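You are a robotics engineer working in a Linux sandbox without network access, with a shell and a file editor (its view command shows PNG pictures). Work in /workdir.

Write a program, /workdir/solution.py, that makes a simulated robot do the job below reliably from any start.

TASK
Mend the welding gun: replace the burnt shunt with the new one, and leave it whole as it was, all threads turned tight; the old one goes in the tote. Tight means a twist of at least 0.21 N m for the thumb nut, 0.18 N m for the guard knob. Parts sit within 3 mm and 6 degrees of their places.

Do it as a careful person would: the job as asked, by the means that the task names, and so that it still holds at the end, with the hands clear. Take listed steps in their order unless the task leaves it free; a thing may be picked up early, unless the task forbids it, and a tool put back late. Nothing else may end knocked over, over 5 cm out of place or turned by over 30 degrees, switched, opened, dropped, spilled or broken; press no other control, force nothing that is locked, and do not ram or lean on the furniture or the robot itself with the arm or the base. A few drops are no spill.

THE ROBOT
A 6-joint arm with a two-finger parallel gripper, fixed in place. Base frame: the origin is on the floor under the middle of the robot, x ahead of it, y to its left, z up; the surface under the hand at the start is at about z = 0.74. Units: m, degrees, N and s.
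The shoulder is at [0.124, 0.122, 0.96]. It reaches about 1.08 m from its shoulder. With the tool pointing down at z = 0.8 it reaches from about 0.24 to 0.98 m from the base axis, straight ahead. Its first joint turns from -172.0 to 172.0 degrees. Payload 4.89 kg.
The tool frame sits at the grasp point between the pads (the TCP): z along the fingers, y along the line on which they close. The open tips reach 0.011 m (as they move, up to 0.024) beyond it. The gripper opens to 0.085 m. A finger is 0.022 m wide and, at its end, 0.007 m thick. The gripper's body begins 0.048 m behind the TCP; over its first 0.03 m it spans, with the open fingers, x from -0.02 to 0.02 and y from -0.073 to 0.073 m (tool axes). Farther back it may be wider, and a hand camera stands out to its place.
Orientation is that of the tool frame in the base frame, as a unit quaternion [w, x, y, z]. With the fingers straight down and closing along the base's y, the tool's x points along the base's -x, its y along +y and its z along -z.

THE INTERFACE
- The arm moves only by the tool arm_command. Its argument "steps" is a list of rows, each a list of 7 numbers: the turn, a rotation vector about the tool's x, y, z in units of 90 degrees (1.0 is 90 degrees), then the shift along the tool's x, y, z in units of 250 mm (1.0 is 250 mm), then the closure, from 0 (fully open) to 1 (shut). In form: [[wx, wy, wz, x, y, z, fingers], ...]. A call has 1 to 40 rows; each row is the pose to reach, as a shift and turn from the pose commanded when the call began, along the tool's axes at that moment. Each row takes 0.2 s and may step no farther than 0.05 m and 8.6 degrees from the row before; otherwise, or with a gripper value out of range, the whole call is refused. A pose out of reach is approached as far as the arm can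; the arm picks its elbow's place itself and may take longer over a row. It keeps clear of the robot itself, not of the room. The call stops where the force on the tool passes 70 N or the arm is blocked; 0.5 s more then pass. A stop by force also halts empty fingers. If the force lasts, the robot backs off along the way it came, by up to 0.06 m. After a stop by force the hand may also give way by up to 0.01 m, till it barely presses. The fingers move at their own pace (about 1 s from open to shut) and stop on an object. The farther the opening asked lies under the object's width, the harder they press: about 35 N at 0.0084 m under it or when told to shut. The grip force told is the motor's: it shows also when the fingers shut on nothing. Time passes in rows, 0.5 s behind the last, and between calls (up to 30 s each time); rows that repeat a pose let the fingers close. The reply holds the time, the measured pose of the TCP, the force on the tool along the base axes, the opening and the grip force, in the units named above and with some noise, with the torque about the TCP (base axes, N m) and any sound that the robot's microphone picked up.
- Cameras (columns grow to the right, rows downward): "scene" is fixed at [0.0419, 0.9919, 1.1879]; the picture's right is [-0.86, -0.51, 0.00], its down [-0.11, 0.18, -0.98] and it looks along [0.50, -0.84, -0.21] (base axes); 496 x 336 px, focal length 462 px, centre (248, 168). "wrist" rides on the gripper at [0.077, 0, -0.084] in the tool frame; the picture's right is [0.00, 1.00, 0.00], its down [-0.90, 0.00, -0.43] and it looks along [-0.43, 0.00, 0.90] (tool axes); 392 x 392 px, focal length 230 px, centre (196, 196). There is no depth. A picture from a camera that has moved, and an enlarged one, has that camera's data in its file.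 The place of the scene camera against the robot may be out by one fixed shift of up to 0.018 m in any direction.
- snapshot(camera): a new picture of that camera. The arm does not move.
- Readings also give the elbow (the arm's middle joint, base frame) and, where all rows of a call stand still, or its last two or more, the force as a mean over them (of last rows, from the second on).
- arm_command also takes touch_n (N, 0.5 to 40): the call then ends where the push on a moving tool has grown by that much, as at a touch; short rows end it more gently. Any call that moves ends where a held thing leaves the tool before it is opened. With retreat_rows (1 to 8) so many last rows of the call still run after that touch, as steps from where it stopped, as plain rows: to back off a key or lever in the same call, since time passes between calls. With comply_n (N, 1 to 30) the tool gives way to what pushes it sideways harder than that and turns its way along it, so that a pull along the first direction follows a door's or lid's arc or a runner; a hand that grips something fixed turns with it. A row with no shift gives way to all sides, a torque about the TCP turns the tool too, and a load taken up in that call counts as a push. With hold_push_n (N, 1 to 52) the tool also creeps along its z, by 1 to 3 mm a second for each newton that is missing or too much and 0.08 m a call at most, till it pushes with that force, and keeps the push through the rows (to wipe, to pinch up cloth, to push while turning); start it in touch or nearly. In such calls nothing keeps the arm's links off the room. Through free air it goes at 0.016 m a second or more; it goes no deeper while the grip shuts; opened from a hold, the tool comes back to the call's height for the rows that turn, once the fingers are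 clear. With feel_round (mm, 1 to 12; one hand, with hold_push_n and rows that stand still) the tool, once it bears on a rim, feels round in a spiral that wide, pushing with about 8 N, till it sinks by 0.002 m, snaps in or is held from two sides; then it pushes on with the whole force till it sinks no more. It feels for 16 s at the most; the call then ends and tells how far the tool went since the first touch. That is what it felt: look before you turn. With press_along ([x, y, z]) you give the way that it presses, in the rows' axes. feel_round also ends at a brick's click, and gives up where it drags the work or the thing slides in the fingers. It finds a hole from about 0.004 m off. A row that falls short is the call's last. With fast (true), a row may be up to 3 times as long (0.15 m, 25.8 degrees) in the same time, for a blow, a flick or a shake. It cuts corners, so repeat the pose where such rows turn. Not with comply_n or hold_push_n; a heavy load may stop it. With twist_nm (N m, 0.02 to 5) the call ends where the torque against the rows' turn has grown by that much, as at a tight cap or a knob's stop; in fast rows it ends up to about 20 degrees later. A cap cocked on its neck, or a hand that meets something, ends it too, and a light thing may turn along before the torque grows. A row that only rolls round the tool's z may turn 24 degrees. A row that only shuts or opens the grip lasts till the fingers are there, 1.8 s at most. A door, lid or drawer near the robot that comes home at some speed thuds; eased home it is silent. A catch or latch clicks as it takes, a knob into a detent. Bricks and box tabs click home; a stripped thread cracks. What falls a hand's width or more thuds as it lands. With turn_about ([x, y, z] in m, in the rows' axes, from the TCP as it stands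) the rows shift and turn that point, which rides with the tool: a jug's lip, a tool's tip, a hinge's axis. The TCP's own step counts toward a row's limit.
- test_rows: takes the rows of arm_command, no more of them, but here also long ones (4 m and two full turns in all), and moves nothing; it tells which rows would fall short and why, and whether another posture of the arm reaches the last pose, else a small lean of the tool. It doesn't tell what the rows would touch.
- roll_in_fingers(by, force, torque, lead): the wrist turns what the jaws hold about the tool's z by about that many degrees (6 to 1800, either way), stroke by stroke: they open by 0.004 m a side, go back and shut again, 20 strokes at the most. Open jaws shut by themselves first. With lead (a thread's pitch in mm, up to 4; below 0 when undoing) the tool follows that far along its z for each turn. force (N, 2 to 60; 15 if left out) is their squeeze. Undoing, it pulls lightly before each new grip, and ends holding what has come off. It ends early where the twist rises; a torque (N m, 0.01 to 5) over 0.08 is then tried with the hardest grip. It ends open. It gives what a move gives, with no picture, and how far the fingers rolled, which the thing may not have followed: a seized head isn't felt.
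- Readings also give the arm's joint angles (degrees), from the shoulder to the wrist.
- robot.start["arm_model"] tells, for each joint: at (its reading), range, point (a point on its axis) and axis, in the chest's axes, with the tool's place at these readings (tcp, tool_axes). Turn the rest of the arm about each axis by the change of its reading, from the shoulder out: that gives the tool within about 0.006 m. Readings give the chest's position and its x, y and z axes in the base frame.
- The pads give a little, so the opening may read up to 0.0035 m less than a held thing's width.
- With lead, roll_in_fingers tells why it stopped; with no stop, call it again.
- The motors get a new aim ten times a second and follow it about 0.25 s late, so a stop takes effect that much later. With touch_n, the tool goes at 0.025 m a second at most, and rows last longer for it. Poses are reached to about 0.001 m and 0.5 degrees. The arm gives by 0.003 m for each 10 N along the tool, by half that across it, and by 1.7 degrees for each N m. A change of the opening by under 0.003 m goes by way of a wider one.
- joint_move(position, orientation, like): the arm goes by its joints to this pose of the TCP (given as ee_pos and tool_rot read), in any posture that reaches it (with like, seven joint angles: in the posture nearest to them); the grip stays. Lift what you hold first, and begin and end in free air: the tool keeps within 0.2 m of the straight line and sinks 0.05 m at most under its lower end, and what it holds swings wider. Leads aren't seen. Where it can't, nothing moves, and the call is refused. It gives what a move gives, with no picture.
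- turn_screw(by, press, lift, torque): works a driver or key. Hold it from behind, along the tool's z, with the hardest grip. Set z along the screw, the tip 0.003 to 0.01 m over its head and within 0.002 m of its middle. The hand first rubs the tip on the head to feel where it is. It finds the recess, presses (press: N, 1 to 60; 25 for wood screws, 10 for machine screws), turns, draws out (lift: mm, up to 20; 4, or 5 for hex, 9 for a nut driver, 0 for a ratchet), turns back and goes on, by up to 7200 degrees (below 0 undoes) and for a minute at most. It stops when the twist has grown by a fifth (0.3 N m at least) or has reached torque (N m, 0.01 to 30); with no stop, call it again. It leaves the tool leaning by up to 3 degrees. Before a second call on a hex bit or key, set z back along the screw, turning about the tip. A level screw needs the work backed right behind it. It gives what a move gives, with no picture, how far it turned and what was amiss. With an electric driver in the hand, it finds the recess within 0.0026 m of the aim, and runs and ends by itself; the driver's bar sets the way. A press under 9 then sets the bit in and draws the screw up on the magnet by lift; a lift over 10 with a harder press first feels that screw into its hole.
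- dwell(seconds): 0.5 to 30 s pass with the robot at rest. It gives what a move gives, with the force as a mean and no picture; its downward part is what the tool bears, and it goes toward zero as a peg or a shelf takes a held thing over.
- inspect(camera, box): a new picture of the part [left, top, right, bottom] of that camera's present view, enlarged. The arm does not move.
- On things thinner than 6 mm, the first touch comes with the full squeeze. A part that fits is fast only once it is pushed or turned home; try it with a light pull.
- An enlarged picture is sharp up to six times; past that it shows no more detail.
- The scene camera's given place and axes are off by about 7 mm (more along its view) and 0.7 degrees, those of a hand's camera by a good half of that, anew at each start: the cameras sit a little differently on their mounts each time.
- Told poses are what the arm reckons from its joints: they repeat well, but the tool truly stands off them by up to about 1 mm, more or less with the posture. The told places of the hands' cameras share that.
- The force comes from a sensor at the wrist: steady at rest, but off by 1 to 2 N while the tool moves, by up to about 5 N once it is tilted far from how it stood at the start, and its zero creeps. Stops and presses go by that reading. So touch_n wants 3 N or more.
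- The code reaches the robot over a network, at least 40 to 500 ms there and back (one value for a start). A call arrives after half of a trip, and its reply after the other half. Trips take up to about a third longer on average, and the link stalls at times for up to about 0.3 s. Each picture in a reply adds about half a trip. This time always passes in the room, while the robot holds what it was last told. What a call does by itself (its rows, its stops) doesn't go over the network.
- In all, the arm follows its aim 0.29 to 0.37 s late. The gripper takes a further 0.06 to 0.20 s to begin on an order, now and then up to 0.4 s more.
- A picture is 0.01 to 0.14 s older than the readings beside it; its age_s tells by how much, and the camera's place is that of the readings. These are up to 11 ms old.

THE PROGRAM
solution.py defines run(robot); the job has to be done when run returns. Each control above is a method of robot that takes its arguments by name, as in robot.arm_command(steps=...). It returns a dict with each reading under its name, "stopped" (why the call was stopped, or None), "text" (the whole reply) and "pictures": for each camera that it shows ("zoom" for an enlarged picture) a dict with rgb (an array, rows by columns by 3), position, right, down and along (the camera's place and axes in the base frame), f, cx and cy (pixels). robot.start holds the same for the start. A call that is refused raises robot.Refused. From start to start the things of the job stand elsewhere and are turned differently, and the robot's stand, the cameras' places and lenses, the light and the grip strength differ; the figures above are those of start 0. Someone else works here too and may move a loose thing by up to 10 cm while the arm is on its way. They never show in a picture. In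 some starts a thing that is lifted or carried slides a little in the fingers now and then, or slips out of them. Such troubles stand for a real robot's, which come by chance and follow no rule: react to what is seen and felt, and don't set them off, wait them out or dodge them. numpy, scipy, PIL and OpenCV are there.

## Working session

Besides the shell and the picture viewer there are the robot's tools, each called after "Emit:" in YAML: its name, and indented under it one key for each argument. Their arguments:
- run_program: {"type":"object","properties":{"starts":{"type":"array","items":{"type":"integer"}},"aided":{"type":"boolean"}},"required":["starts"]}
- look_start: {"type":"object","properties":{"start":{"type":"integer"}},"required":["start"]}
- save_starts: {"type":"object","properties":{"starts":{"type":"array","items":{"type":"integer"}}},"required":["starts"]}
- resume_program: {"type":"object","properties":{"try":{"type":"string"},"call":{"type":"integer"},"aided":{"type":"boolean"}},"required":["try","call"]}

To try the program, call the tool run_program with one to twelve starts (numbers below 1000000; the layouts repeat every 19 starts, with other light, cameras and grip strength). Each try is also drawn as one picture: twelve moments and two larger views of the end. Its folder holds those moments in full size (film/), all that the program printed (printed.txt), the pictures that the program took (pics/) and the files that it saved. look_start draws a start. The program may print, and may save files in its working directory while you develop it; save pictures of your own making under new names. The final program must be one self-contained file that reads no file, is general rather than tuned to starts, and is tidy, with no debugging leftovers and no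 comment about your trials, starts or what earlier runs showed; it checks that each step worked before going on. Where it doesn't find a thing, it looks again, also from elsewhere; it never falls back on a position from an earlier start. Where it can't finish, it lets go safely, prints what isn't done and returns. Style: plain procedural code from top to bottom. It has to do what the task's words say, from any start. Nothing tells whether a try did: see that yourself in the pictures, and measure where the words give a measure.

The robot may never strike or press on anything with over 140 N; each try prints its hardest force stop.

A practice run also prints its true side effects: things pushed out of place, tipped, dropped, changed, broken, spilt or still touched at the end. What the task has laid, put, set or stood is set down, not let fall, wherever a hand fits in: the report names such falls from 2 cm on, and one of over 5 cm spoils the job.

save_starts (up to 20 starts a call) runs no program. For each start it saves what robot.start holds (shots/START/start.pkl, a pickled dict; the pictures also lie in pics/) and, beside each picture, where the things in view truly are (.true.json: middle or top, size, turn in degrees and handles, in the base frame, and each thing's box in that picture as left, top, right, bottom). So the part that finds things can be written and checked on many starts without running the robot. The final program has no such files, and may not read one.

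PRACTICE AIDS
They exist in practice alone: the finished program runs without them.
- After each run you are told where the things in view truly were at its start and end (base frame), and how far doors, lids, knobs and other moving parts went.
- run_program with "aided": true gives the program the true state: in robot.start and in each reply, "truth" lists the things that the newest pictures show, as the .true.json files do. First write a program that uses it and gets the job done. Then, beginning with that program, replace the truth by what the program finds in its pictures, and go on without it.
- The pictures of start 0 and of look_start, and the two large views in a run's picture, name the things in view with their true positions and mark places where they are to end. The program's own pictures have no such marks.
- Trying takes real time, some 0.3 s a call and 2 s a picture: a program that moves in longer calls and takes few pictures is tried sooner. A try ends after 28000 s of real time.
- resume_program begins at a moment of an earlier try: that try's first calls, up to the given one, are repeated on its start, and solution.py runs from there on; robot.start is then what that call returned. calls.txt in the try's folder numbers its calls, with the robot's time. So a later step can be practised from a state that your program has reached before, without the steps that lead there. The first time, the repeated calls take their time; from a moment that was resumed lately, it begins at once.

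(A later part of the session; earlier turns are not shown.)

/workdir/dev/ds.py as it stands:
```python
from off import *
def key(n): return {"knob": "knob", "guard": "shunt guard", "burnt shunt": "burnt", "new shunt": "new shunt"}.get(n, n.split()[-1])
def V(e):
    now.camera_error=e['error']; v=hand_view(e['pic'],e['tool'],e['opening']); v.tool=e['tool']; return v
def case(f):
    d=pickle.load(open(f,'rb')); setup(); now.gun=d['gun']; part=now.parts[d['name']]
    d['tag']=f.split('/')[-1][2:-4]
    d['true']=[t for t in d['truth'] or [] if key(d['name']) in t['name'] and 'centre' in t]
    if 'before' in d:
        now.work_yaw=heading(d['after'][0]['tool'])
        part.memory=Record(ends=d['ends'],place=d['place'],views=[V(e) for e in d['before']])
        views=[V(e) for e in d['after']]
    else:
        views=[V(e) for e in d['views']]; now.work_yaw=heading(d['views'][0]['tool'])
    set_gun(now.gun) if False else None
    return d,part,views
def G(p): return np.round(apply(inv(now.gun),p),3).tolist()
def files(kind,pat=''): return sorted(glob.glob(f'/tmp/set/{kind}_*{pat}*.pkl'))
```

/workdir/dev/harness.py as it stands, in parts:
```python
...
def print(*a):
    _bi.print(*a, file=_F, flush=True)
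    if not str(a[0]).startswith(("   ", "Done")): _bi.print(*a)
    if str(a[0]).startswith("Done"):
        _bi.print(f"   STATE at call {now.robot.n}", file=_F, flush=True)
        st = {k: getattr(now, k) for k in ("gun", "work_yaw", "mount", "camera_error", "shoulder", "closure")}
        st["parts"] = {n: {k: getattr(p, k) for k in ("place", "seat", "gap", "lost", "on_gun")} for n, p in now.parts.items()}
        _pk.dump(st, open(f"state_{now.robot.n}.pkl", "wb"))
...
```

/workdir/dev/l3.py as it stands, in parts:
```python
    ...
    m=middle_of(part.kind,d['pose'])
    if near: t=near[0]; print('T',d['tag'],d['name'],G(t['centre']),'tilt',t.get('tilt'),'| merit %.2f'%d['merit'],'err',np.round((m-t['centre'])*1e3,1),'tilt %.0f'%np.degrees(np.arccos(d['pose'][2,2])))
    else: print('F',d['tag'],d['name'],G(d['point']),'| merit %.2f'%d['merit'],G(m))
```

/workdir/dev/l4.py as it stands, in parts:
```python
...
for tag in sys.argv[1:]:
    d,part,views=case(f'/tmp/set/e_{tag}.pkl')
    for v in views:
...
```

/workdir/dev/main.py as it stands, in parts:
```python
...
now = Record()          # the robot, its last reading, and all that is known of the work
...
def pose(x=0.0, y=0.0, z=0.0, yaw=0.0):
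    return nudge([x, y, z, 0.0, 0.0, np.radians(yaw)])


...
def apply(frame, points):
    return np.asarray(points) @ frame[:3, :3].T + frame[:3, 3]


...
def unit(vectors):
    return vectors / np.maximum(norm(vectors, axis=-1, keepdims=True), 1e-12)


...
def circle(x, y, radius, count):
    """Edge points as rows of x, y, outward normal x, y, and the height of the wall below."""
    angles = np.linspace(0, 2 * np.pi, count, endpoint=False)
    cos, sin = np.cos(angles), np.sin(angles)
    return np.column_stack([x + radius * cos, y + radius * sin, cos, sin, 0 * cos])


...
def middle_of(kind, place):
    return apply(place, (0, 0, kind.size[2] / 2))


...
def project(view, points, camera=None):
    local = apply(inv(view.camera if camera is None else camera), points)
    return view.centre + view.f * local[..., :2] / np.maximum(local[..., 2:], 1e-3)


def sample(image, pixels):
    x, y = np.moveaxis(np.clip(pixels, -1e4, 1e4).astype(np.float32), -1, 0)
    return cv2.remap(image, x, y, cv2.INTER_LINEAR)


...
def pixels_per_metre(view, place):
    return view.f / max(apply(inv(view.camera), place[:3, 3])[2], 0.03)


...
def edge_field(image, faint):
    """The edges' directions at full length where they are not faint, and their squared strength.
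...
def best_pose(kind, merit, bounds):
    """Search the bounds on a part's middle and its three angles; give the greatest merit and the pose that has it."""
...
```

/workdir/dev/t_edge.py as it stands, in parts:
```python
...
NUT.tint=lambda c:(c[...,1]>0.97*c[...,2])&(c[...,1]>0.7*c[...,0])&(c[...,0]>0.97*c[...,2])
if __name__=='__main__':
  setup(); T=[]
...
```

View /tmp/m.png

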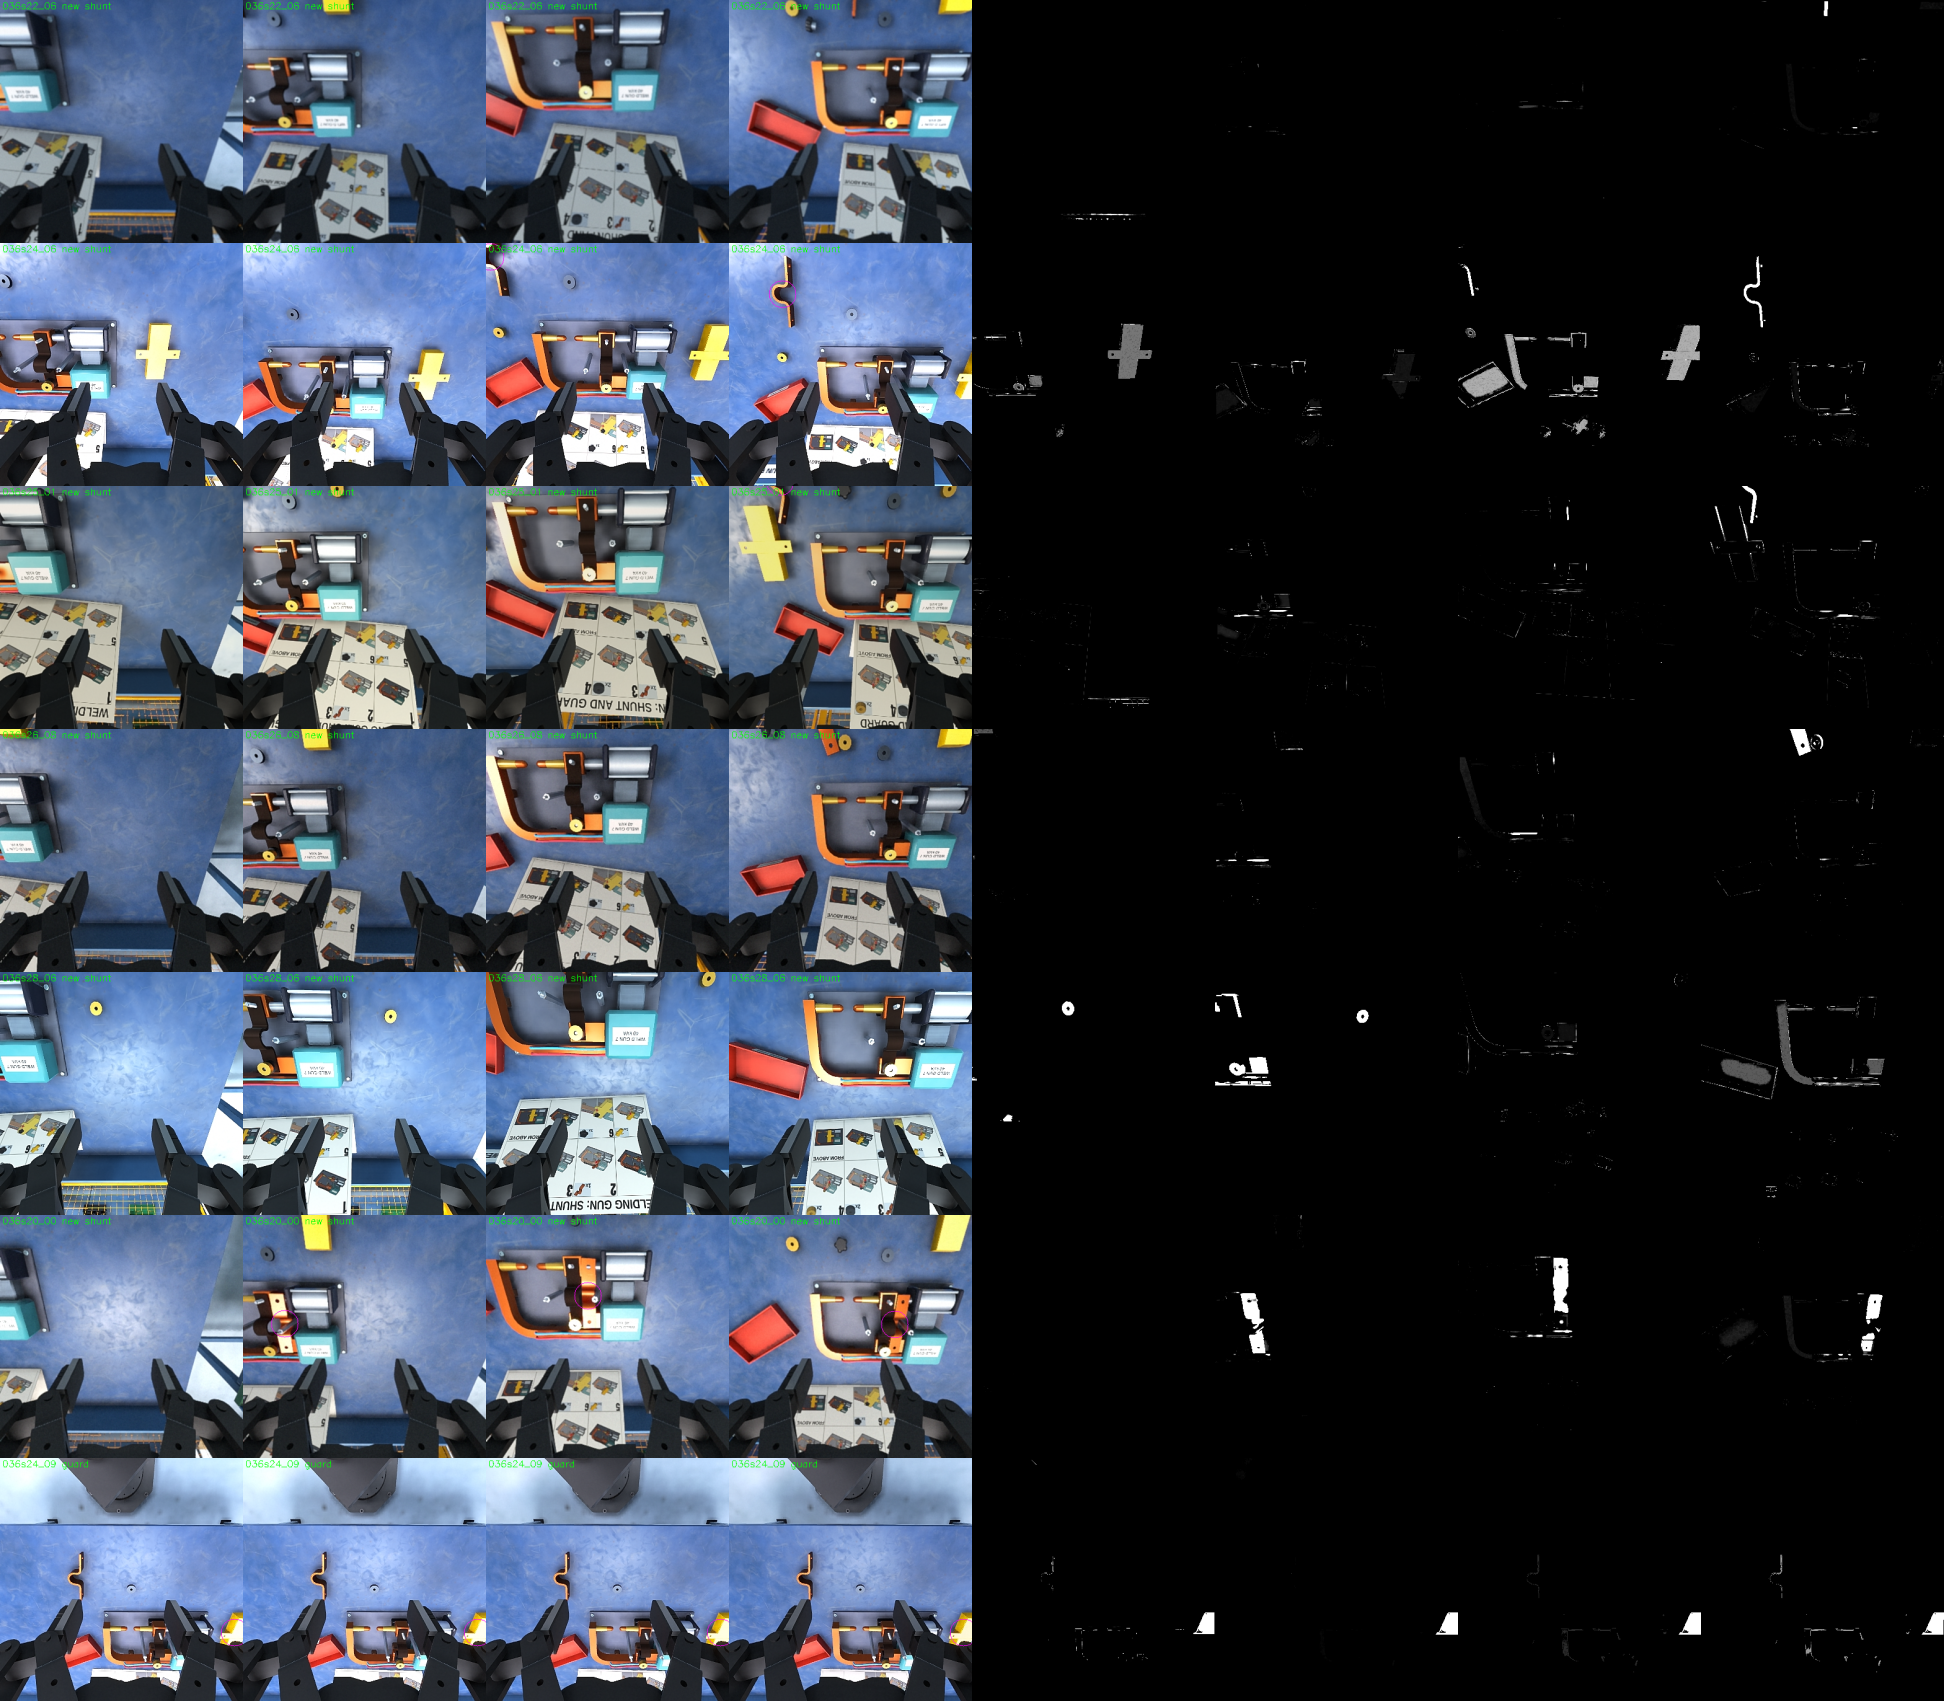

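```bash
cd /workdir; grep -n "POINTS guard\|LOCATE\|Trying\|FETCH\|DROP\|RESULT" runs/036_start24/log.txt | tail -22 | cut -c1-200; n=$(grep -n "the guard is not where it was" runs/036_start24/log.txt | head -1 | cut -d: -f1); sed -n "$((n-75)),$((n-25))p" runs/036_start24/log.txt | cut -c1-260
```

```text
906:   LOCATE new shunt ([-0.034, 0.302, 0.058], [29.0, -23.0, -10.0]) TRUE [([-0.252, -0.281, 0.015], 177, 90)] t 1636.3
914:   FETCH new shunt merit 0.0079 ease 0.0098 tcp [-0.039, 0.292, 0.079] h -178 up [0.0, 0.44, -0.9] w 0.05 awk 14 stance up [0.28, 0.0, -0.96]
949:Trying again: the new shunt is not found standing level.
975:   LOCATE new shunt ([-0.056, 0.345, 0.105], [96.0, -19.0, 41.0]) TRUE [([-0.252, -0.281, 0.015], 177, 90)] t 1745.0
983:   FETCH new shunt merit 0.0059 ease 0.0096 tcp [-0.048, 0.334, 0.111] h 160 up [0.82, 0.32, -0.47] w 0.062 awk 17 stance up [-0.47, 0.0, -0.88]
1018:Trying again: the new shunt is not found standing level.
1045:   LOCATE new shunt ([-0.005, 0.289, 0.026], [145.0, 20.0, 81.0]) TRUE [([-0.252, -0.281, 0.015], 177, 90)] t 1870.4
1053:   FETCH new shunt merit -0.0155 ease 0.0088 tcp [-0.031, 0.238, 0.073] h 88 up [-0.21, 0.5, -0.84] w 0.05 awk 136 stance up [-0.59, 0.41, -0.7]
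1088:RESULT FAIL new shunt the new shunt is not found standing level
1151:Trying again: the guard is not where it was.
1168:   POINTS guard [[-0.097, 0.285, 0.06], [-0.074, 0.313, 0.035], [-0.116, 0.262, 0.08]] TRUE [([-0.01, 0.32, 0.015], 0, 0)]
1175:   LOCATE guard ([-0.032, 0.311, 0.018], [2.0, -0.0, -1.0]) TRUE [([-0.01, 0.32, 0.015], 0, 0)] t 2074.3
1192:   FETCH guard merit 0.0079 ease 0.0097 tcp [-0.002, 0.31, 0.029] h 179 up [0.0, 0.04, -1.0] w 0.074 awk 10 stance up [0.0, 0.0, -1.0]
1248:Trying again: the guard is not found standing level.
1265:   POINTS guard [[-0.097, 0.285, 0.06], [-0.116, 0.262, 0.08], [-0.074, 0.313, 0.035]] TRUE [([-0.01, 0.32, 0.015], 0, 0)]
1272:   LOCATE guard ([-0.032, 0.312, 0.017], [2.0, -0.0, -1.0]) TRUE [([-0.01, 0.32, 0.015], 0, 0)] t 2190.9
1289:   FETCH guard merit 0.0079 ease 0.0097 tcp [-0.062, 0.312, 0.029] h 179 up [0.0, 0.03, -1.0] w 0.074 awk 10 stance up [0.0, 0.0, -1.0]
1345:Trying again: the guard is not found standing level.
1362:   POINTS guard [[-0.097, 0.285, 0.06], [-0.116, 0.262, 0.08], [-0.074, 0.313, 0.035]] TRUE [([-0.01, 0.32, 0.015], 0, 0)]
1369:   LOCATE guard ([-0.075, 0.324, 0.02], [7.0, -1.0, -17.0]) TRUE [([-0.01, 0.32, 0.015], 0, 0)] t 2303.4
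1386:   FETCH guard merit 0.0074 ease 0.0095 tcp [-0.107, 0.332, 0.032] h 161 up [-0.24, 0.13, -0.96] w 0.074 awk 11 stance up [-0.07, 0.0, -1.0]
1442:RESULT FAIL guard the guard is not found standing level
   #1177 t1947 arm_3  p[0.3757, 0.0374, 1.0405] h-135.1 tl0.0 j7 -63.1 F[-0.34, -0.35, -0.27] Tz0.03 o0.0501 
   @308 new shunt NONE r0.360 free=False score0.47 sup0.57 vis0.97 merit1.05 next0.97 at[0.6368, 0.3717, 0.7406] h163.5 tl0.0 err([255.8, 175.7, 0.6], -58.5, 90)
   #1179 t1952 arm_3  p[0.376, 0.0371, 1.0605] h-135.1 tl0.0 j7 -63.1 F[-0.93, -0.24, 0.11] Tz0.0 o0.0501 
   #1180 t1954 arm_8  p[0.5662, 0.156, 1.0613] h-135.1 tl0.0 j7 -42.4 F[-0.12, 0.08, 0.16] Tz0.01 o0.0501 
   @309 new shunt NONE r0.384 free=False score0.59 sup0.28 vis1.00 merit0.87 next0.99 at[0.482, 0.4949, 0.7406] h-134.8 tl0.0 err([101.0, 298.9, 0.6], 3.2, 90)
   #1182 t1959 arm_13  p[0.2829, 0.4396, 1.0621] h-135.1 tl0.1 j7 2.4 F[-0.98, 0.18, -0.02] Tz0.02 o0.0501 
   #1183 t1961 arm_3  p[0.2839, 0.4395, 1.06] h-135.1 tl0.1 j7 2.3 F[-0.48, -0.24, -0.06] Tz0.03 o0.0501 
   @310 new shunt NONE r0.384 free=False score0.53 sup0.44 vis1.00 merit0.96 next0.92 at[0.6701, 0.3847, 0.7406] h161.0 tl0.0 err([289.1, 188.7, 0.6], -61.0, 90)
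   #1185 t1964 arm_12  p[0.2548, 0.2945, 1.0599] h-135.1 tl0.1 j7 -10.7 F[-0.6, 0.0, -0.1] Tz0.01 o0.0501 out of reach, approached as far as the arm can: row 5 (row 5: the arm would meet the robot's body; short by 0.033 m and 0.0 degrees)
   #1186 t1967 arm_8  p[0.2148, 0.0856, 1.0614] h-134.5 tl0.2 j7 -65.4 F[-1.15, -1.01, -0.22] Tz0.02 o0.0501 
   #1187 t1968 arm_3  p[0.2125, 0.0863, 1.0399] h-135.0 tl0.1 j7 -65.5 F[-0.29, -0.19, -0.39] Tz0.02 o0.0501 
   @311 new shunt NONE r0.360 free=False score0.38 sup0.46 vis1.00 merit0.85 next1.34 at[0.4895, 0.2714, 0.7406] h-149.1 tl0.0 err([108.5, 75.4, 0.6], -11.1, 90)
RESULT FAIL new shunt the new shunt is not found standing level
   #1189 t1971 arm_1  p[0.2124, 0.0863, 1.04] h-135.0 tl0.1 j7 -65.5 F[-0.4, -0.14, -0.08] Tz0.02 o0.0728 
   #1190 t1973 arm_4  p[0.2121, 0.0864, 1.091] h-135.0 tl0.1 j7 -65.5 F[-1.11, -0.16, 0.23] Tz0.02 o0.0728 
   #1191 t1975 arm_21  p[0.1921, 0.2178, 1.091] h-135.1 tl0.1 j7 -17.7 F[-0.4, -0.2, 0.0] Tz0.03 o0.0728 out of reach, approached as far as the arm can: row 4 (row 4: the arm would meet the robot's body; short by 0.026 m and 0.0 degrees)
   #1192 t1976 arm_18  p[0.1921, 0.2178, 1.0911] h-135.1 tl0.0 j7 -17.9 F[-0.5, -0.5, 0.0] Tz0.02 o0.0728 out of reach, approached as far as the arm can: row 1 (row 1: the arm would meet the robot's body; short by 0.039 m and 0.0 degrees)
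   #1193 t1977 arm_18  p[0.1921, 0.2178, 1.091] h-135.1 tl0.0 j7 -17.9 F[-0.4, -0.5, 0.1] Tz0.02 o0.0728 out of reach, approached as far as the arm can: row 1 (row 1: the arm would meet the robot's body; short by 0.039 m and 0.0 degrees)
   #1194 t1978 arm_18  p[0.1921, 0.2178, 1.0911] h-135.1 tl0.0 j7 -17.9 F[-0.6, -0.5, -0.1] Tz0.02 o0.0728 out of reach, approached as far as the arm can: row 1 (row 1: the arm would meet the robot's body; short by 0.039 m and 0.0 degrees)
   #1196 t1980 arm_15  p[0.192, 0.2188, 1.091] h-135.1 tl0.0 j7 -17.6 F[-0.7, -0.5, -0.1] Tz0.01 o0.0728 out of reach, approached as far as the arm can: row 1 (row 1: the arm would meet the robot's body; short by 0.038 m and 0.0 degrees)
   #1197 t1981 arm_15  p[0.192, 0.2188, 1.0909] h-135.1 tl0.0 j7 -17.6 F[-0.6, -0.6, -0.1] Tz0.01 o0.0728 out of reach, approached as far as the arm can: row 1 (row 1: the arm would meet the robot's body; short by 0.039 m and 0.0 degrees)
   #1198 t1982 arm_15  p[0.192, 0.2188, 1.091] h-135.1 tl0.0 j7 -17.6 F[-0.7, -0.4, -0.2] Tz0.01 o0.0728 out of reach, approached as far as the arm can: row 1 (row 1: the arm would meet the robot's body; short by 0.039 m and 0.0 degrees)
   #1199 t1983 arm_15  p[0.192, 0.2188, 1.0909] h-135.1 tl0.0 j7 -17.6 F[-0.5, -0.5, -0.1] Tz0.01 o0.0728 out of reach, approached as far as the arm can: row 1 (row 1: the arm would meet the robot's body; short by 0.039 m and 0.0 degrees)
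   #1201 t1984 arm_14  p[0.192, 0.2188, 1.091] h-135.1 tl0.0 j7 -17.6 F[-0.6, -0.6, -0.2] Tz0.01 o0.0728 out of reach, approached as far as the arm can: row 1 (row 1: the arm would meet the robot's body; short by 0.039 m and 0.0 degrees)
   #1202 t1986 arm_14  p[0.192, 0.2188, 1.091] h-135.1 tl0.0 j7 -17.6 F[-0.5, -0.6, -0.1] Tz0.01 o0.0728 out of reach, approached as far as the arm can: row 1 (row 1: the arm would meet the robot's body; short by 0.039 m and 0.0 degrees)
   #1203 t1986 arm_14  p[0.192, 0.2188, 1.0909] h-135.1 tl0.0 j7 -17.6 F[-0.6, -0.8, 0.0] Tz0.01 o0.0728 out of reach, approached as far as the arm can: row 1 (row 1: the arm would meet the robot's body; short by 0.039 m and 0.0 degrees)
   #1204 t1988 arm_14  p[0.192, 0.2188, 1.0909] h-135.1 tl0.0 j7 -17.6 F[-0.6, -0.5, -0.4] Tz0.01 o0.0728 out of reach, approached as far as the arm can: row 1 (row 1: the arm would meet the robot's body; short by 0.039 m and 0.0 degrees)
   #1206 t1989 arm_11  p[0.192, 0.2188, 1.0909] h-135.1 tl0.0 j7 -17.6 F[-0.4, -0.5, -0.3] Tz0.02 o0.0728 out of reach, approached as far as the arm can: row 1 (row 1: the arm would meet the robot's body; short by 0.037 m and 0.0 degrees)
   #1207 t1990 arm_11  p[0.192, 0.2188, 1.0909] h-135.1 tl0.0 j7 -17.6 F[-0.7, -0.6, -0.1] Tz0.01 o0.0728 out of reach, approached as far as the arm can: row 1 (row 1: the arm would meet the robot's body; short by 0.037 m and 0.0 degrees)
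   #1208 t1991 arm_11  p[0.192, 0.2188, 1.0909] h-135.1 tl0.0 j7 -17.6 F[-0.7, -0.7, -0.4] Tz0.01 o0.0728 out of reach, approached as far as the arm can: row 1 (row 1: the arm would meet the robot's body; short by 0.037 m and 0.0 degrees)
   #1209 t1992 arm_11  p[0.192, 0.2188, 1.091] h-135.1 tl0.0 j7 -17.6 F[-0.6, -0.4, -0.1] Tz0.0 o0.0728 out of reach, approached as far as the arm can: row 1 (row 1: the arm would meet the robot's body; short by 0.037 m and 0.0 degrees)
   #1211 t1994 arm_17  p[0.192, 0.2188, 1.0909] h-135.1 tl0.0 j7 -17.6 F[-0.7, -0.6, -0.2] Tz0.0 o0.0728 out of reach, approached as far as the arm can: row 1 (row 1: the arm would meet the robot's body; short by 0.04 m and 0.0 degrees)
   #1212 t1995 arm_17  p[0.192, 0.2188, 1.091] h-135.1 tl0.0 j7 -17.6 F[-0.5, -0.5, -0.1] Tz0.0 o0.0728 out of reach, approached as far as the arm can: row 1 (row 1: the arm would meet the robot's body; short by 0.04 m and 0.0 degrees)
   #1213 t1996 arm_17  p[0.192, 0.2188, 1.0909] h-135.1 tl0.0 j7 -17.6 F[-0.7, -0.5, -0.1] Tz0.01 o0.0728 out of reach, approached as far as the arm can: row 1 (row 1: the arm would meet the robot's body; short by 0.04 m and 0.0 degrees)
   #1214 t1997 arm_40 {'touch_n': 8} p[0.192, 0.2188, 1.0909] h-135.1 tl0.0 j7 -17.6 F[-0.7, -0.6, -0.1] Tz0.01 o0.0728 out of reach, approached as far as the arm can: row 1 (row 1: the arm would meet the robot's body; short by 0.005 m and 0.0 degrees)
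   #1215 t1998 arm_40 {'touch_n': 8} p[0.192, 0.2188, 1.0909] h-135.1 tl0.0 j7 -17.6 F[-0.6, -0.6, 0.0] Tz0.01 o0.0728 out of reach, approached as far as the arm can: row 1 (row 1: the arm would meet the robot's body; short by 0.005 m and 0.0 degrees)
   #1216 t1999 arm_40 {'touch_n': 8} p[0.192, 0.2188, 1.091] h-135.1 tl0.0 j7 -17.6 F[-0.8, -0.8, -0.2] Tz0.01 o0.0728 out of reach, approached as far as the arm can: row 1 (row 1: the arm would meet the robot's body; short by 0.005 m and 0.0 degrees)
   #1217 t2000 arm_40 {'touch_n': 8} p[0.192, 0.2188, 1.091] h-135.1 tl0.0 j7 -17.6 F[-0.8, -0.8, -0.2] Tz0.01 o0.0728 out of reach, approached as far as the arm can: row 1 (row 1: the arm would meet the robot's body; short by 0.005 m and 0.0 degrees)
   #1218 t2001 arm_40 {'touch_n': 8} p[0.192, 0.2188, 1.091] h-135.1 tl0.0 j7 -17.6 F[-0.9, -0.6, -0.2] Tz0.02 o0.0728 out of reach, approached as far as the arm can: row 1 (row 1: the arm would meet the robot's body; short by 0.005 m and 0.0 degrees)
   @316 guard NONE no candidates
   #1220 t2003 arm_17  p[0.192, 0.2188, 1.091] h-135.1 tl0.0 j7 -17.6 F[-0.8, -0.4, -0.4] Tz0.01 o0.0728 out of reach, approached as far as the arm can: row 1 (row 1: the arm would meet the robot's body; short by 0.039 m and 0.0 degrees)
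   #1221 t2004 arm_17  p[0.192, 0.2188, 1.0909] h-135.1 tl0.0 j7 -17.6 F[-0.8, -0.5, -0.1] Tz0.02 o0.0728 out of reach, approached as far as the arm can: row 1 (row 1: the arm would meet the robot's body; short by 0.038 m and 0.0 degrees)
   #1222 t2005 arm_17  p[0.192, 0.2188, 1.0909] h-135.1 tl0.0 j7 -17.6 F[-0.7, -0.3, 0.0] Tz0.02 o0.0728 out of reach, approached as far as the arm can: row 1 (row 1: the arm would meet the robot's body; short by 0.038 m and 0.0 degrees)
   #1223 t2006 arm_17  p[0.192, 0.2188, 1.0909] h-135.1 tl0.0 j7 -17.6 F[-1.0, -0.6, 0.0] Tz0.02 o0.0728 out of reach, approached as far as the arm can: row 1 (row 1: the arm would meet the robot's body; short by 0.04 m and 0.0 degrees)
   @317 guard NONE no candidates
   #1225 t2009 arm_17  p[0.192, 0.2188, 1.091] h-135.1 tl0.0 j7 -17.6 F[-0.6, -0.3, 0.0] Tz0.01 o0.0728 out of reach, approached as far as the arm can: row 1 (row 1: the arm would meet the robot's body; short by 0.039 m and 0.0 degrees)
   #1226 t2010 arm_17  p[0.192, 0.2188, 1.0909] h-135.1 tl0.0 j7 -17.6 F[-0.7, -0.3, -0.1] Tz0.01 o0.0728 out of reach, approached as far as the arm can: row 1 (row 1: the arm would meet the robot's body; short by 0.038 m and 0.0 degrees)
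   #1227 t2011 arm_17  p[0.192, 0.2188, 1.0909] h-135.1 tl0.0 j7 -17.6 F[-0.8, -0.3, -0.1] Tz0.01 o0.0728 out of reach, approached as far as the arm can: row 1 (row 1: the arm would meet the robot's body; short by 0.038 m and 0.0 degrees)
   #1228 t2012 arm_17  p[0.192, 0.2188, 1.0909] h-135.1 tl0.0 j7 -17.6 F[-0.8, -0.3, 0.1] Tz0.01 o0.0728 out of reach, approached as far as the arm can: row 1 (row 1: the arm would meet the robot's body; short by 0.038 m and 0.0 degrees)
   @318 guard NONE r0.384 free=False score0.30 sup0.50 vis0.92 merit0.83 next0.00 at[0.4169, 0.5973, 0.7406] h-128.7 tl0.0 err([289.9, -194.7, 0.6], 6.3, 0)
   #1230 t2015 arm_19  p[0.192, 0.2188, 1.0909] h-135.1 tl0.0 j7 -17.6 F[-0.6, -0.1, 0.0] Tz0.01 o0.0728 out of reach, approached as far as the arm can: row 1 (row 1: the arm would meet the robot's body; short by 0.038 m and 0.0 degrees)
```

```bash
cd /workdir/dev; cat > l5.py <<'EOF'
from ds import *
for tag,k in (('036s24_06',2),('035s3_08',2),('036s28_06',1),('036s28_06',3)):
    d,part,views=case(f'/tmp/set/d_{tag}.pkl')
    old,new=part.memory.views[k],views[k]
    rows, columns = np.indices(new.seen.shape)
    rays = np.dstack([(np.dstack([columns, rows]) - new.centre) / new.f, np.ones(rows.shape)])
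    was = sample(old.image, project(old, apply(new.camera, 0.42 * rays)))
    ok=new.seen>0
    print(tag,k,np.round((old.camera-new.camera)[:3,3]*1e3,1))
    for c in range(3):
        a=new.image[...,c][ok]; b=was[...,c][ok]
        print('  ',[(lo+8,int(np.median(b[(a>=lo)&(a<lo+16)]))) for lo in range(16,256,32) if ((a>=lo)&(a<lo+16)).sum()>30], np.median(b[a>=254]) if (a>=254).any() else None)
EOF
python l5.py
```

```text
036s24_06 2 [0.4 1.7 0.1]
   [(24, 33), (56, 63), (88, 97), (120, 128), (152, 164), (184, 199), (216, 228), (248, 254)] 254.76562
   [(24, 33), (56, 63), (88, 97), (120, 131), (152, 161), (184, 201), (216, 232), (248, 254)] 254.79297
   [(24, 31), (56, 64), (88, 96), (120, 131), (152, 164), (184, 200), (216, 230), (248, 254)] 254.86816
035s3_08 2 [-0.2  0.6 -0.5]
   [(24, 29), (56, 70), (88, 100), (120, 135), (152, 176), (184, 213), (216, 244), (248, 254)] 255.0
   [(24, 29), (56, 67), (88, 106), (120, 136), (152, 177), (184, 213), (216, 246), (248, 254)] None
   [(24, 27), (56, 67), (88, 104), (120, 142), (152, 175), (184, 212), (216, 245), (248, 255)] 255.0
036s28_06 1 [-127.7 -422.3    0.5]
   [(24, 0), (56, 129), (88, 128), (120, 125), (152, 37), (184, 35), (216, 81), (248, 31)] 47.27295
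   [(24, 116), (56, 28), (88, 89), (120, 166), (152, 165), (184, 44), (216, 44), (248, 54)] 57.15918
   [(24, 148), (56, 62), (88, 72), (120, 60), (152, 168), (184, 211), (216, 209), (248, 49)] 51.230957
036s28_06 3 [-0.1  0.5  0.9]
   [(24, 28), (56, 60), (88, 91), (120, 127), (152, 157), (184, 193), (216, 229), (248, 254)] 254.90625
   [(24, 29), (56, 60), (88, 94), (120, 126), (152, 159), (184, 191), (216, 227), (248, 254)] 254.94727
   [(24, 29), (56, 60), (88, 92), (120, 126), (152, 162), (184, 193), (216, 226), (248, 254)] 254.96484
```

```bash
cd /workdir/dev; cat > df.py <<'EOF'
from ds import *
import time
def drum_model(rows, holes):
    """bits of edge: middle xyz, direction xyz (length) ; eye toward +x"""
    bits=[]
    rims=[(r,z) for r,*ends in rows for z in ends]+holes
    for r,z in rims:
        n=int(r*1800)
        for x,y,c,s,_ in circle(0,0,r,n): bits.append([x,y,z,-s*2*np.pi*r/n,c*2*np.pi*r/n,0])
    for r,b,t in rows:
        for y in (r,-r):
            for z in np.linspace(b,t,7)[1::2]: bits.append([0,y,z,0,0,(t-b)/3])
    bits=np.array(bits)
    el=np.radians(np.arange(-90,91,3.0))
    d=np.column_stack([np.cos(el),0*el,np.sin(el)])
    def hits(points,steps):
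        x,y,z=np.moveaxis(points[None,:,None]+steps[:,None]*d[:,None,None],-1,0)
        return [((np.hypot(x,y)<r-1e-4)&(z>b+1e-4)&(z<t-1e-4)).any(-1) for r,b,t in rows]
    vis=~np.any(hits(bits[:,:3],np.arange(0.0005,0.04,0.0005)),0)
    return bits,vis
MODELS={'knob':drum_model([(0.015,0.009,0.023),(0.008,0,0.009)],[(0.0033,0.0)]),
        'nut':drum_model([(0.0147,0.006,0.018),(0.008,0,0.006)],[(0.0041,0.0),(0.0041,0.018)]),
        'washer':drum_model([(0.0155,0,0.01)],[(0.0045,0.0),(0.0045,0.01)])}
MAIN={'knob':(0.015,0.009,0.023),'nut':(0.0147,0.006,0.018),'washer':(0.0155,0,0.01)}
def make_merit(name,kind,views,point,blurs=(0.4,),parts=False):
    bits,vis=MODELS[name]; r,b,t=MAIN[name]
    fields=[]
    for view in views:
        mm = pixels_per_metre(view, pose(*point)) / 1000
        image = cv2.GaussianBlur(view.image, (0, 0), 0.25 * mm)
        edges = edge_field(image, (6 + 0.08 * image.mean(-1)) / mm)[0]
        field = (np.dstack([edges.real, edges.imag, kind.tint(image)]) * view.seen[..., None]).astype(np.float32)
        fields.append(np.mean([cv2.GaussianBlur(field, (0, 0), s * mm) for s in blurs],0))
    ring=circle(0,0,1,16)[:,:2]
    def merit(middles,turns,parts=False):
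        axes=turns[:,:,2]; S=[];Ls=[];Ci=[];Co=[]
        for view,field in zip(views,fields):
            sight=unit(view.camera[:3,3]-middles); side=unit(np.cross(axes,sight))
            frames=np.stack([np.cross(side,axes),side,axes],1)
            sin=(sight*axes).sum(1)
            seen=vis[np.rint(np.degrees(np.arcsin(sin))/3+30).astype(int)]
            origin=(middles-axes*kind.top/2)[:,None]
            a,b_=(project(view,origin+(bits[:,:3]+s*bits[:,3:])@frames) for s in (-.5,.5))
            steps=(b_-a)@[1,1j]
            edges=sample(field,(a+b_)/2)@[1,-1j,0]
            S.append(-((edges*steps**2/(abs(steps)+1e-9)).real*seen).sum(1)); Ls.append((abs(steps)*seen).sum(1))
            # colour probes in the picture plane
            up=np.cross(sight,side); half=r*abs(sin)+(t-b)/2*np.sqrt(1-sin**2)
            c=origin+axes[:,None]*(t+b)/2
            def probe(grow,share): return sample(field,project(view,c+share*(ring[:,:1]*(r+grow)*side[:,None]+ring[:,1:]*((half+grow)[:,None]*up)[:,None])))[...,2].mean(1)
            Ci.append(probe(0,.75)); Co.append(probe(0.006,1))
        E=np.sum(S,0)/np.sum(Ls,0); ci=np.mean(Ci,0); co=np.mean(Co,0)
        if parts: return E,ci,co,np.min(np.array(S)/np.array(Ls),0)
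        return E+0.4*(ci-co*(name!='washer'))
    return merit
def fit(name,kind,views,point,merit):
    heights = np.maximum(point[2] + np.array([-0.02, 0.02]), now.gun[2, 3] + kind.top / 2 + np.array([-0.002, 0.012]))
    bounds = [*np.add.outer(point[:2], (-0.022, 0.022)), heights, (0, 90 if name=='washer' else 180), (0, 0), (-230, 230)]
    return best_pose(kind,merit,bounds)
if __name__=='__main__':
    import sys
    blurs=eval(sys.argv[1]); which=sys.argv[2]
    tags=[l.split()[1] for l in open('/tmp/l3.txt') if l[0]=='T'] if which=='T' else [l.split()[1] for l in sorted((l for l in open('/tmp/l3.txt') if l[0]=='F'),key=lambda l:l.split('merit')[1],reverse=True)][:50] if which=='F' else which.split(',')
    for tag in tags:
        d,part,views=case(f'/tmp/set/e_{tag}.pkl'); name=d['name'].split()[-1]; kind=part.kind; t0=time.time()
        merit=make_merit(name,kind,views,d['point'],blurs); m,p=fit(name,kind,views,d['point'],merit)
        mid=middle_of(kind,p); t=min(d['true'],key=lambda t:norm(mid-t['centre'])) if d['true'] else dict(centre=mid*0)
        print(tag,name,'%.2f'%m,np.round(np.ravel(merit(mid[None],p[None,:3,:3],True)),2),'err',np.round((mid-t['centre'])*1e3),'tilt %.0f'%np.degrees(np.arccos(p[2,2])),t.get('tilt'),'guess',np.round((d['point']-t['centre'])*1e3),'%.1fs'%(time.time()-t0),flush=True)
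EOF
(python df.py "(0.4,1.2)" T > /tmp/T.txt &  python df.py "(0.4,1.2)" F > /tmp/F.txt; wait); cat /tmp/T.txt; echo; sort -k3 -r /tmp/F.txt | head -30
```

```text
036s19_00 nut 0.97 [0.57 1.   0.   0.56] err [ 0. -1. -0.] tilt 179 180 guess [ 2. -3. -4.] 2.2s
036s19_07 knob 0.60 [0.31 0.81 0.08 0.3 ] err [ 1. -1. -2.] tilt 93 90 guess [  1.  -2. -11.] 2.6s
036s19_08 knob 0.58 [0.29 0.83 0.12 0.23] err [ 2. -0. -2.] tilt 93 90 guess [ -2. -18.  -5.] 2.5s
036s19_10 nut 1.02 [0.62 1.   0.   0.59] err [-0. -1. -1.] tilt 41 42 guess [-17.  -3.  -2.] 2.6s
036s19_14 nut 1.00 [0.6  1.   0.   0.57] err [-0. -1. -1.] tilt 41 42 guess [ 6.  4. -3.] 2.5s
036s19_15 nut 0.98 [0.58 1.   0.   0.58] err [ 0. -1. -1.] tilt 179 180 guess [2. 1. 1.] 2.4s
036s19_20 nut 0.98 [0.58 1.   0.   0.57] err [ 0. -1. -1.] tilt 180 180 guess [-2. -3. -4.] 2.2s
036s19_22 nut 0.33 [ 0.14  0.54  0.07 -0.03] err [-5.  5. 46.] tilt 173 180 guess [-5. 27. 66.] 4.5s
036s19_55 nut 0.98 [0.58 1.   0.   0.57] err [-1. -1. -1.] tilt 179 180 guess [-1. -2.  1.] 2.0s
036s20_03 nut 0.86 [0.47 1.   0.02 0.43] err [-1.  0. -1.] tilt 90 90 guess [-8.  7. -6.] 3.2s
036s20_04 washer 0.67 [0.27 1.   1.   0.22] err [ -2.  -1. -13.] tilt 18 90 guess [-9.  1. -6.] 2.0s
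036s20_07 washer 0.59 [0.19 1.   0.96 0.14] err [  2.  -2. -10.] tilt 26 90 guess [ 24.  -6. -11.] 2.9s
036s21_04 nut 0.98 [0.58 1.   0.   0.56] err [-0.  1. -1.] tilt 179 180 guess [ 1.  1. -4.] 1.8s
036s21_07 nut 0.91 [0.52 1.   0.   0.46] err [-2.  2. -2.] tilt 14 180 guess [-24.  -4.  -0.] 3.1s
036s22_00 knob 0.60 [0.32 0.7  0.   0.28] err [-0.  1. -3.] tilt 95 90 guess [-4. -2. -2.] 3.1s
036s22_02 knob 0.29 [ 0.13  0.42  0.02 -0.04] err [-4.  8. 28.] tilt 58 90 guess [-4. 28. 48.] 3.5s
036s22_20 washer 0.83 [0.43 1.   1.   0.33] err [-0. -0. -2.] tilt 89 90 guess [-1.  7. -6.] 2.8s
036s22_23 washer 0.89 [0.49 1.   1.   0.49] err [-1. -0. -2.] tilt 90 90 guess [ -7. -13. -11.] 2.9s
036s23_00 knob 0.60 [0.33 0.8  0.13 0.25] err [-0. -1. -2.] tilt 87 90 guess [ 0. -0. -6.] 3.9s
036s25_01 knob 0.73 [0.43 0.81 0.05 0.41] err [-0. -0.  0.] tilt 179 180 guess [-1.  1. -6.] 2.5s
036s26_01 knob 0.67 [0.3  0.93 0.01 0.24] err [ 1. -1. -3.] tilt 15 47 guess [-4.  0.  2.] 3.9s
036s26_05 nut 0.98 [0.58 1.   0.   0.55] err [ 1. -0. -0.] tilt 180 180 guess [-1.  2. -4.] 2.4s
036s26_10 nut 0.98 [0.58 1.   0.   0.54] err [-0. -1.  0.] tilt 180 180 guess [ 0. -1. -4.] 2.4s
036s26_14 nut 0.98 [0.58 1.   0.   0.55] err [-0. -0.  0.] tilt 180 180 guess [1. 1. 0.] 2.3s
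036s26_15 nut 0.98 [0.58 1.   0.   0.54] err [-0. -0.  0.] tilt 179 180 guess [-3.  1. -4.] 2.6s
036s26_17 nut 0.33 [ 0.13  0.57  0.07 -0.05] err [-0. -6. 41.] tilt 173 180 guess [ 15. -23.  61.] 4.1s
036s27_00 nut 0.98 [0.58 1.   0.   0.56] err [ 0. -0. -0.] tilt 179 180 guess [-1.  0. -4.] 2.3s
036s27_05 nut 0.98 [0.58 1.   0.   0.56] err [-0.  0.  0.] tilt 180 180 guess [-3.  2. -4.] 2.2s
036s27_07 nut 0.54 [0.27 0.72 0.03 0.06] err [ 0. -3. 21.] tilt 173 180 guess [ 15. -22.  41.] 3.1s
036s27_10 nut 0.98 [0.58 1.   0.   0.56] err [ 0.  1. -1.] tilt 179 177 guess [-2.  2.  0.] 2.2s
036s27_17 nut 0.98 [0.58 1.   0.   0.56] err [ 0. -0.  0.] tilt 179 180 guess [1. 0. 0.] 2.3s
036s27_49 nut 0.98 [0.58 1.   0.   0.56] err [-0. -0.  0.] tilt 180 179 guess [ 1. -0.  0.] 1.9s
036s28_05 knob 0.74 [0.44 0.74 0.   0.42] err [ 0. -1.  1.] tilt 179 180 guess [ 3. -1. -5.] 2.2s
036s28_08 knob 0.69 [0.43 0.65 0.   0.41] err [ 1. -0.  1.] tilt 172 180 guess [-13.  -8.   1.] 3.0s
036s29_00 knob 0.49 [0.29 0.57 0.08 0.28] err [ 3. -4. -4.] tilt 14 90 guess [-3. -2. -6.] 3.3s
036s29_02 knob 0.47 [0.23 0.72 0.11 0.19] err [ 4.  3. 19.] tilt 64 90 guess [21. 16. 39.] 3.7s
036s29_07 knob 0.39 [0.3  0.38 0.14 0.28] err [ 4.  9. 61.] tilt 81 90 guess [15. 22. 69.] 3.3s
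036s29_17 knob 0.43 [0.3  0.63 0.32 0.29] err [ 11. -13.   6.] tilt 94 90 guess [ 27.   1. -11.] 3.6s
036s30_00 nut 0.86 [0.47 1.   0.02 0.45] err [ 1.  1. -0.] tilt 91 90 guess [-4.  4. -4.] 3.5s
036s30_06 knob 0.76 [0.44 0.8  0.   0.44] err [0. 1. 0.] tilt 178 180 guess [-3.  1. -6.] 2.3s
036s30_07 knob 0.40 [ 0.2   0.52  0.03 -0.02] err [ 0. -4. 29.] tilt 173 180 guess [ 15. -23.  49.] 3.3s

036s20_06 washer 1.00 [0.74 0.64 0.16 0.73] err [163. 388.  34.] tilt 65 90 guess [153. 385.  53.] 2.9s
036s20_15 washer 0.98 [0.74 0.61 0.17 0.72] err [ 61.  -2. -22.] tilt 64 0 guess [ 52. -14.  -2.] 3.1s
036s20_05 washer 0.94 [0.72 0.55 0.15 0.72] err [38.  1.  3.] tilt 65 0 guess [ 31. -17.  23.] 2.6s
036s19_59 nut 0.80 [0.52 0.97 0.25 0.49] err [-129.  -41.  -32.] tilt 98 0 guess [-142.  -35.  -20.] 2.2s
036s19_43 nut 0.79 [0.49 0.97 0.23 0.46] err [129.  81.  55.] tilt 94 180 guess [129.  79.  46.] 2.5s
036s26_06 nut 0.79 [0.39 0.99 0.   0.36] err [ 4. -2. -2.] tilt 22 180 guess [ 26. -16.  -4.] 3.5s
036s19_60 nut 0.76 [0.46 1.   0.24 0.39] err [-133.  -42.  -43.] tilt 82 0 guess [-124.  -59.  -60.] 3.4s
036s19_45 nut 0.75 [0.5  0.89 0.25 0.45] err [125.  69.  71.] tilt 102 180 guess [105.  61.  91.] 2.6s
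036s19_23 nut 0.71 [0.34 0.94 0.01 0.29] err [-0.  5. -2.] tilt 43 180 guess [21. 27. -2.] 3.3s
036s20_00 nut 0.69 [0.68 0.12 0.1  0.67] err [ 35.  27. -36.] tilt 116 0 guess [ 22.  44. -51.] 3.9s
036s19_61 nut 0.68 [0.68 0.01 0.   0.67] err [ 42.  45. -20.] tilt 63 0 guess [ 23.  28. -15.] 2.7s
036s28_02 nut 0.68 [0.66 0.14 0.09 0.66] err [ 15.  47. -32.] tilt 117 0 guess [ -7.  51. -14.] 3.5s
036s19_19 nut 0.66 [0.31 0.91 0.03 0.27] err [-0. -7. -2.] tilt 42 180 guess [-20. -29.   0.] 3.0s
036s26_37 nut 0.63 [0.63 0.   0.01 0.62] err [251. 277.  71.] tilt 63 180 guess [230. 263.  91.] 3.6s
036s26_41 nut 0.62 [0.61 0.02 0.   0.58] err [38. -7. 17.] tilt 116 0 guess [ 21. -28.  10.] 2.9s
036s25_07 knob 0.61 [0.58 0.11 0.03 0.56] err [346. 151.  66.] tilt 113 180 guess [341. 151.  64.] 3.1s
036s21_02 knob 0.61 [0.57 0.13 0.04 0.51] err [243. 372.  57.] tilt 113 90 guess [242. 373.  54.] 2.9s
036s19_13 nut 0.61 [0.45 0.79 0.37 0.14] err [ 131. -151.   10.] tilt 86 42 guess [ 144. -129.   -3.] 3.8s
036s27_46 nut 0.61 [0.4  1.   0.47 0.36] err [ 147. -115.    7.] tilt 93 179 guess [ 162. -133.   -4.] 4.8s
036s28_06 knob 0.60 [0.59 0.03 0.   0.57] err [176. 315.  44.] tilt 117 180 guess [156. 320.  55.] 3.2s
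036s25_02 knob 0.60 [0.59 0.03 0.   0.56] err [363.  98.  50.] tilt 116 180 guess [341.  76.  69.] 3.8s
036s28_11 knob 0.60 [0.58 0.03 0.   0.57] err [174. 318.  43.] tilt 117 180 guess [156. 314.  60.] 3.4s
036s27_16 nut 0.60 [0.42 1.   0.55 0.39] err [ 154. -127.   46.] tilt 94 180 guess [ 140. -121.   41.] 3.1s
036s27_36 nut 0.59 [0.42 1.   0.55 0.4 ] err [ 165. -135.   22.] tilt 94 180 guess [ 151. -126.   26.] 3.9s
036s27_27 nut 0.59 [0.31 0.99 0.28 0.28] err [ 251. -106.   15.] tilt 6 180 guess [ 246. -106.   16.] 2.6s
036s28_12 knob 0.57 [0.57 0.01 0.   0.48] err [149. 326.  44.] tilt 65 180 guess [165. 344.  25.] 3.5s
036s25_12 knob 0.57 [0.56 0.03 0.01 0.54] err [373. 122.  29.] tilt 115 180 guess [383. 106.   9.] 3.1s
036s27_35 nut 0.57 [0.38 0.93 0.45 0.32] err [ 149. -122.   52.] tilt 95 180 guess [ 127. -108.   71.] 3.9s
036s21_01 knob 0.56 [0.55 0.03 0.   0.53] err [297. 329.  59.] tilt 116 90 guess [287. 307.  79.] 4.5s
036s27_50 nut 0.55 [0.37 1.   0.55 0.36] err [ 165. -135.   22.] tilt 87 180 guess [ 184. -114.   16.] 4.2s
```

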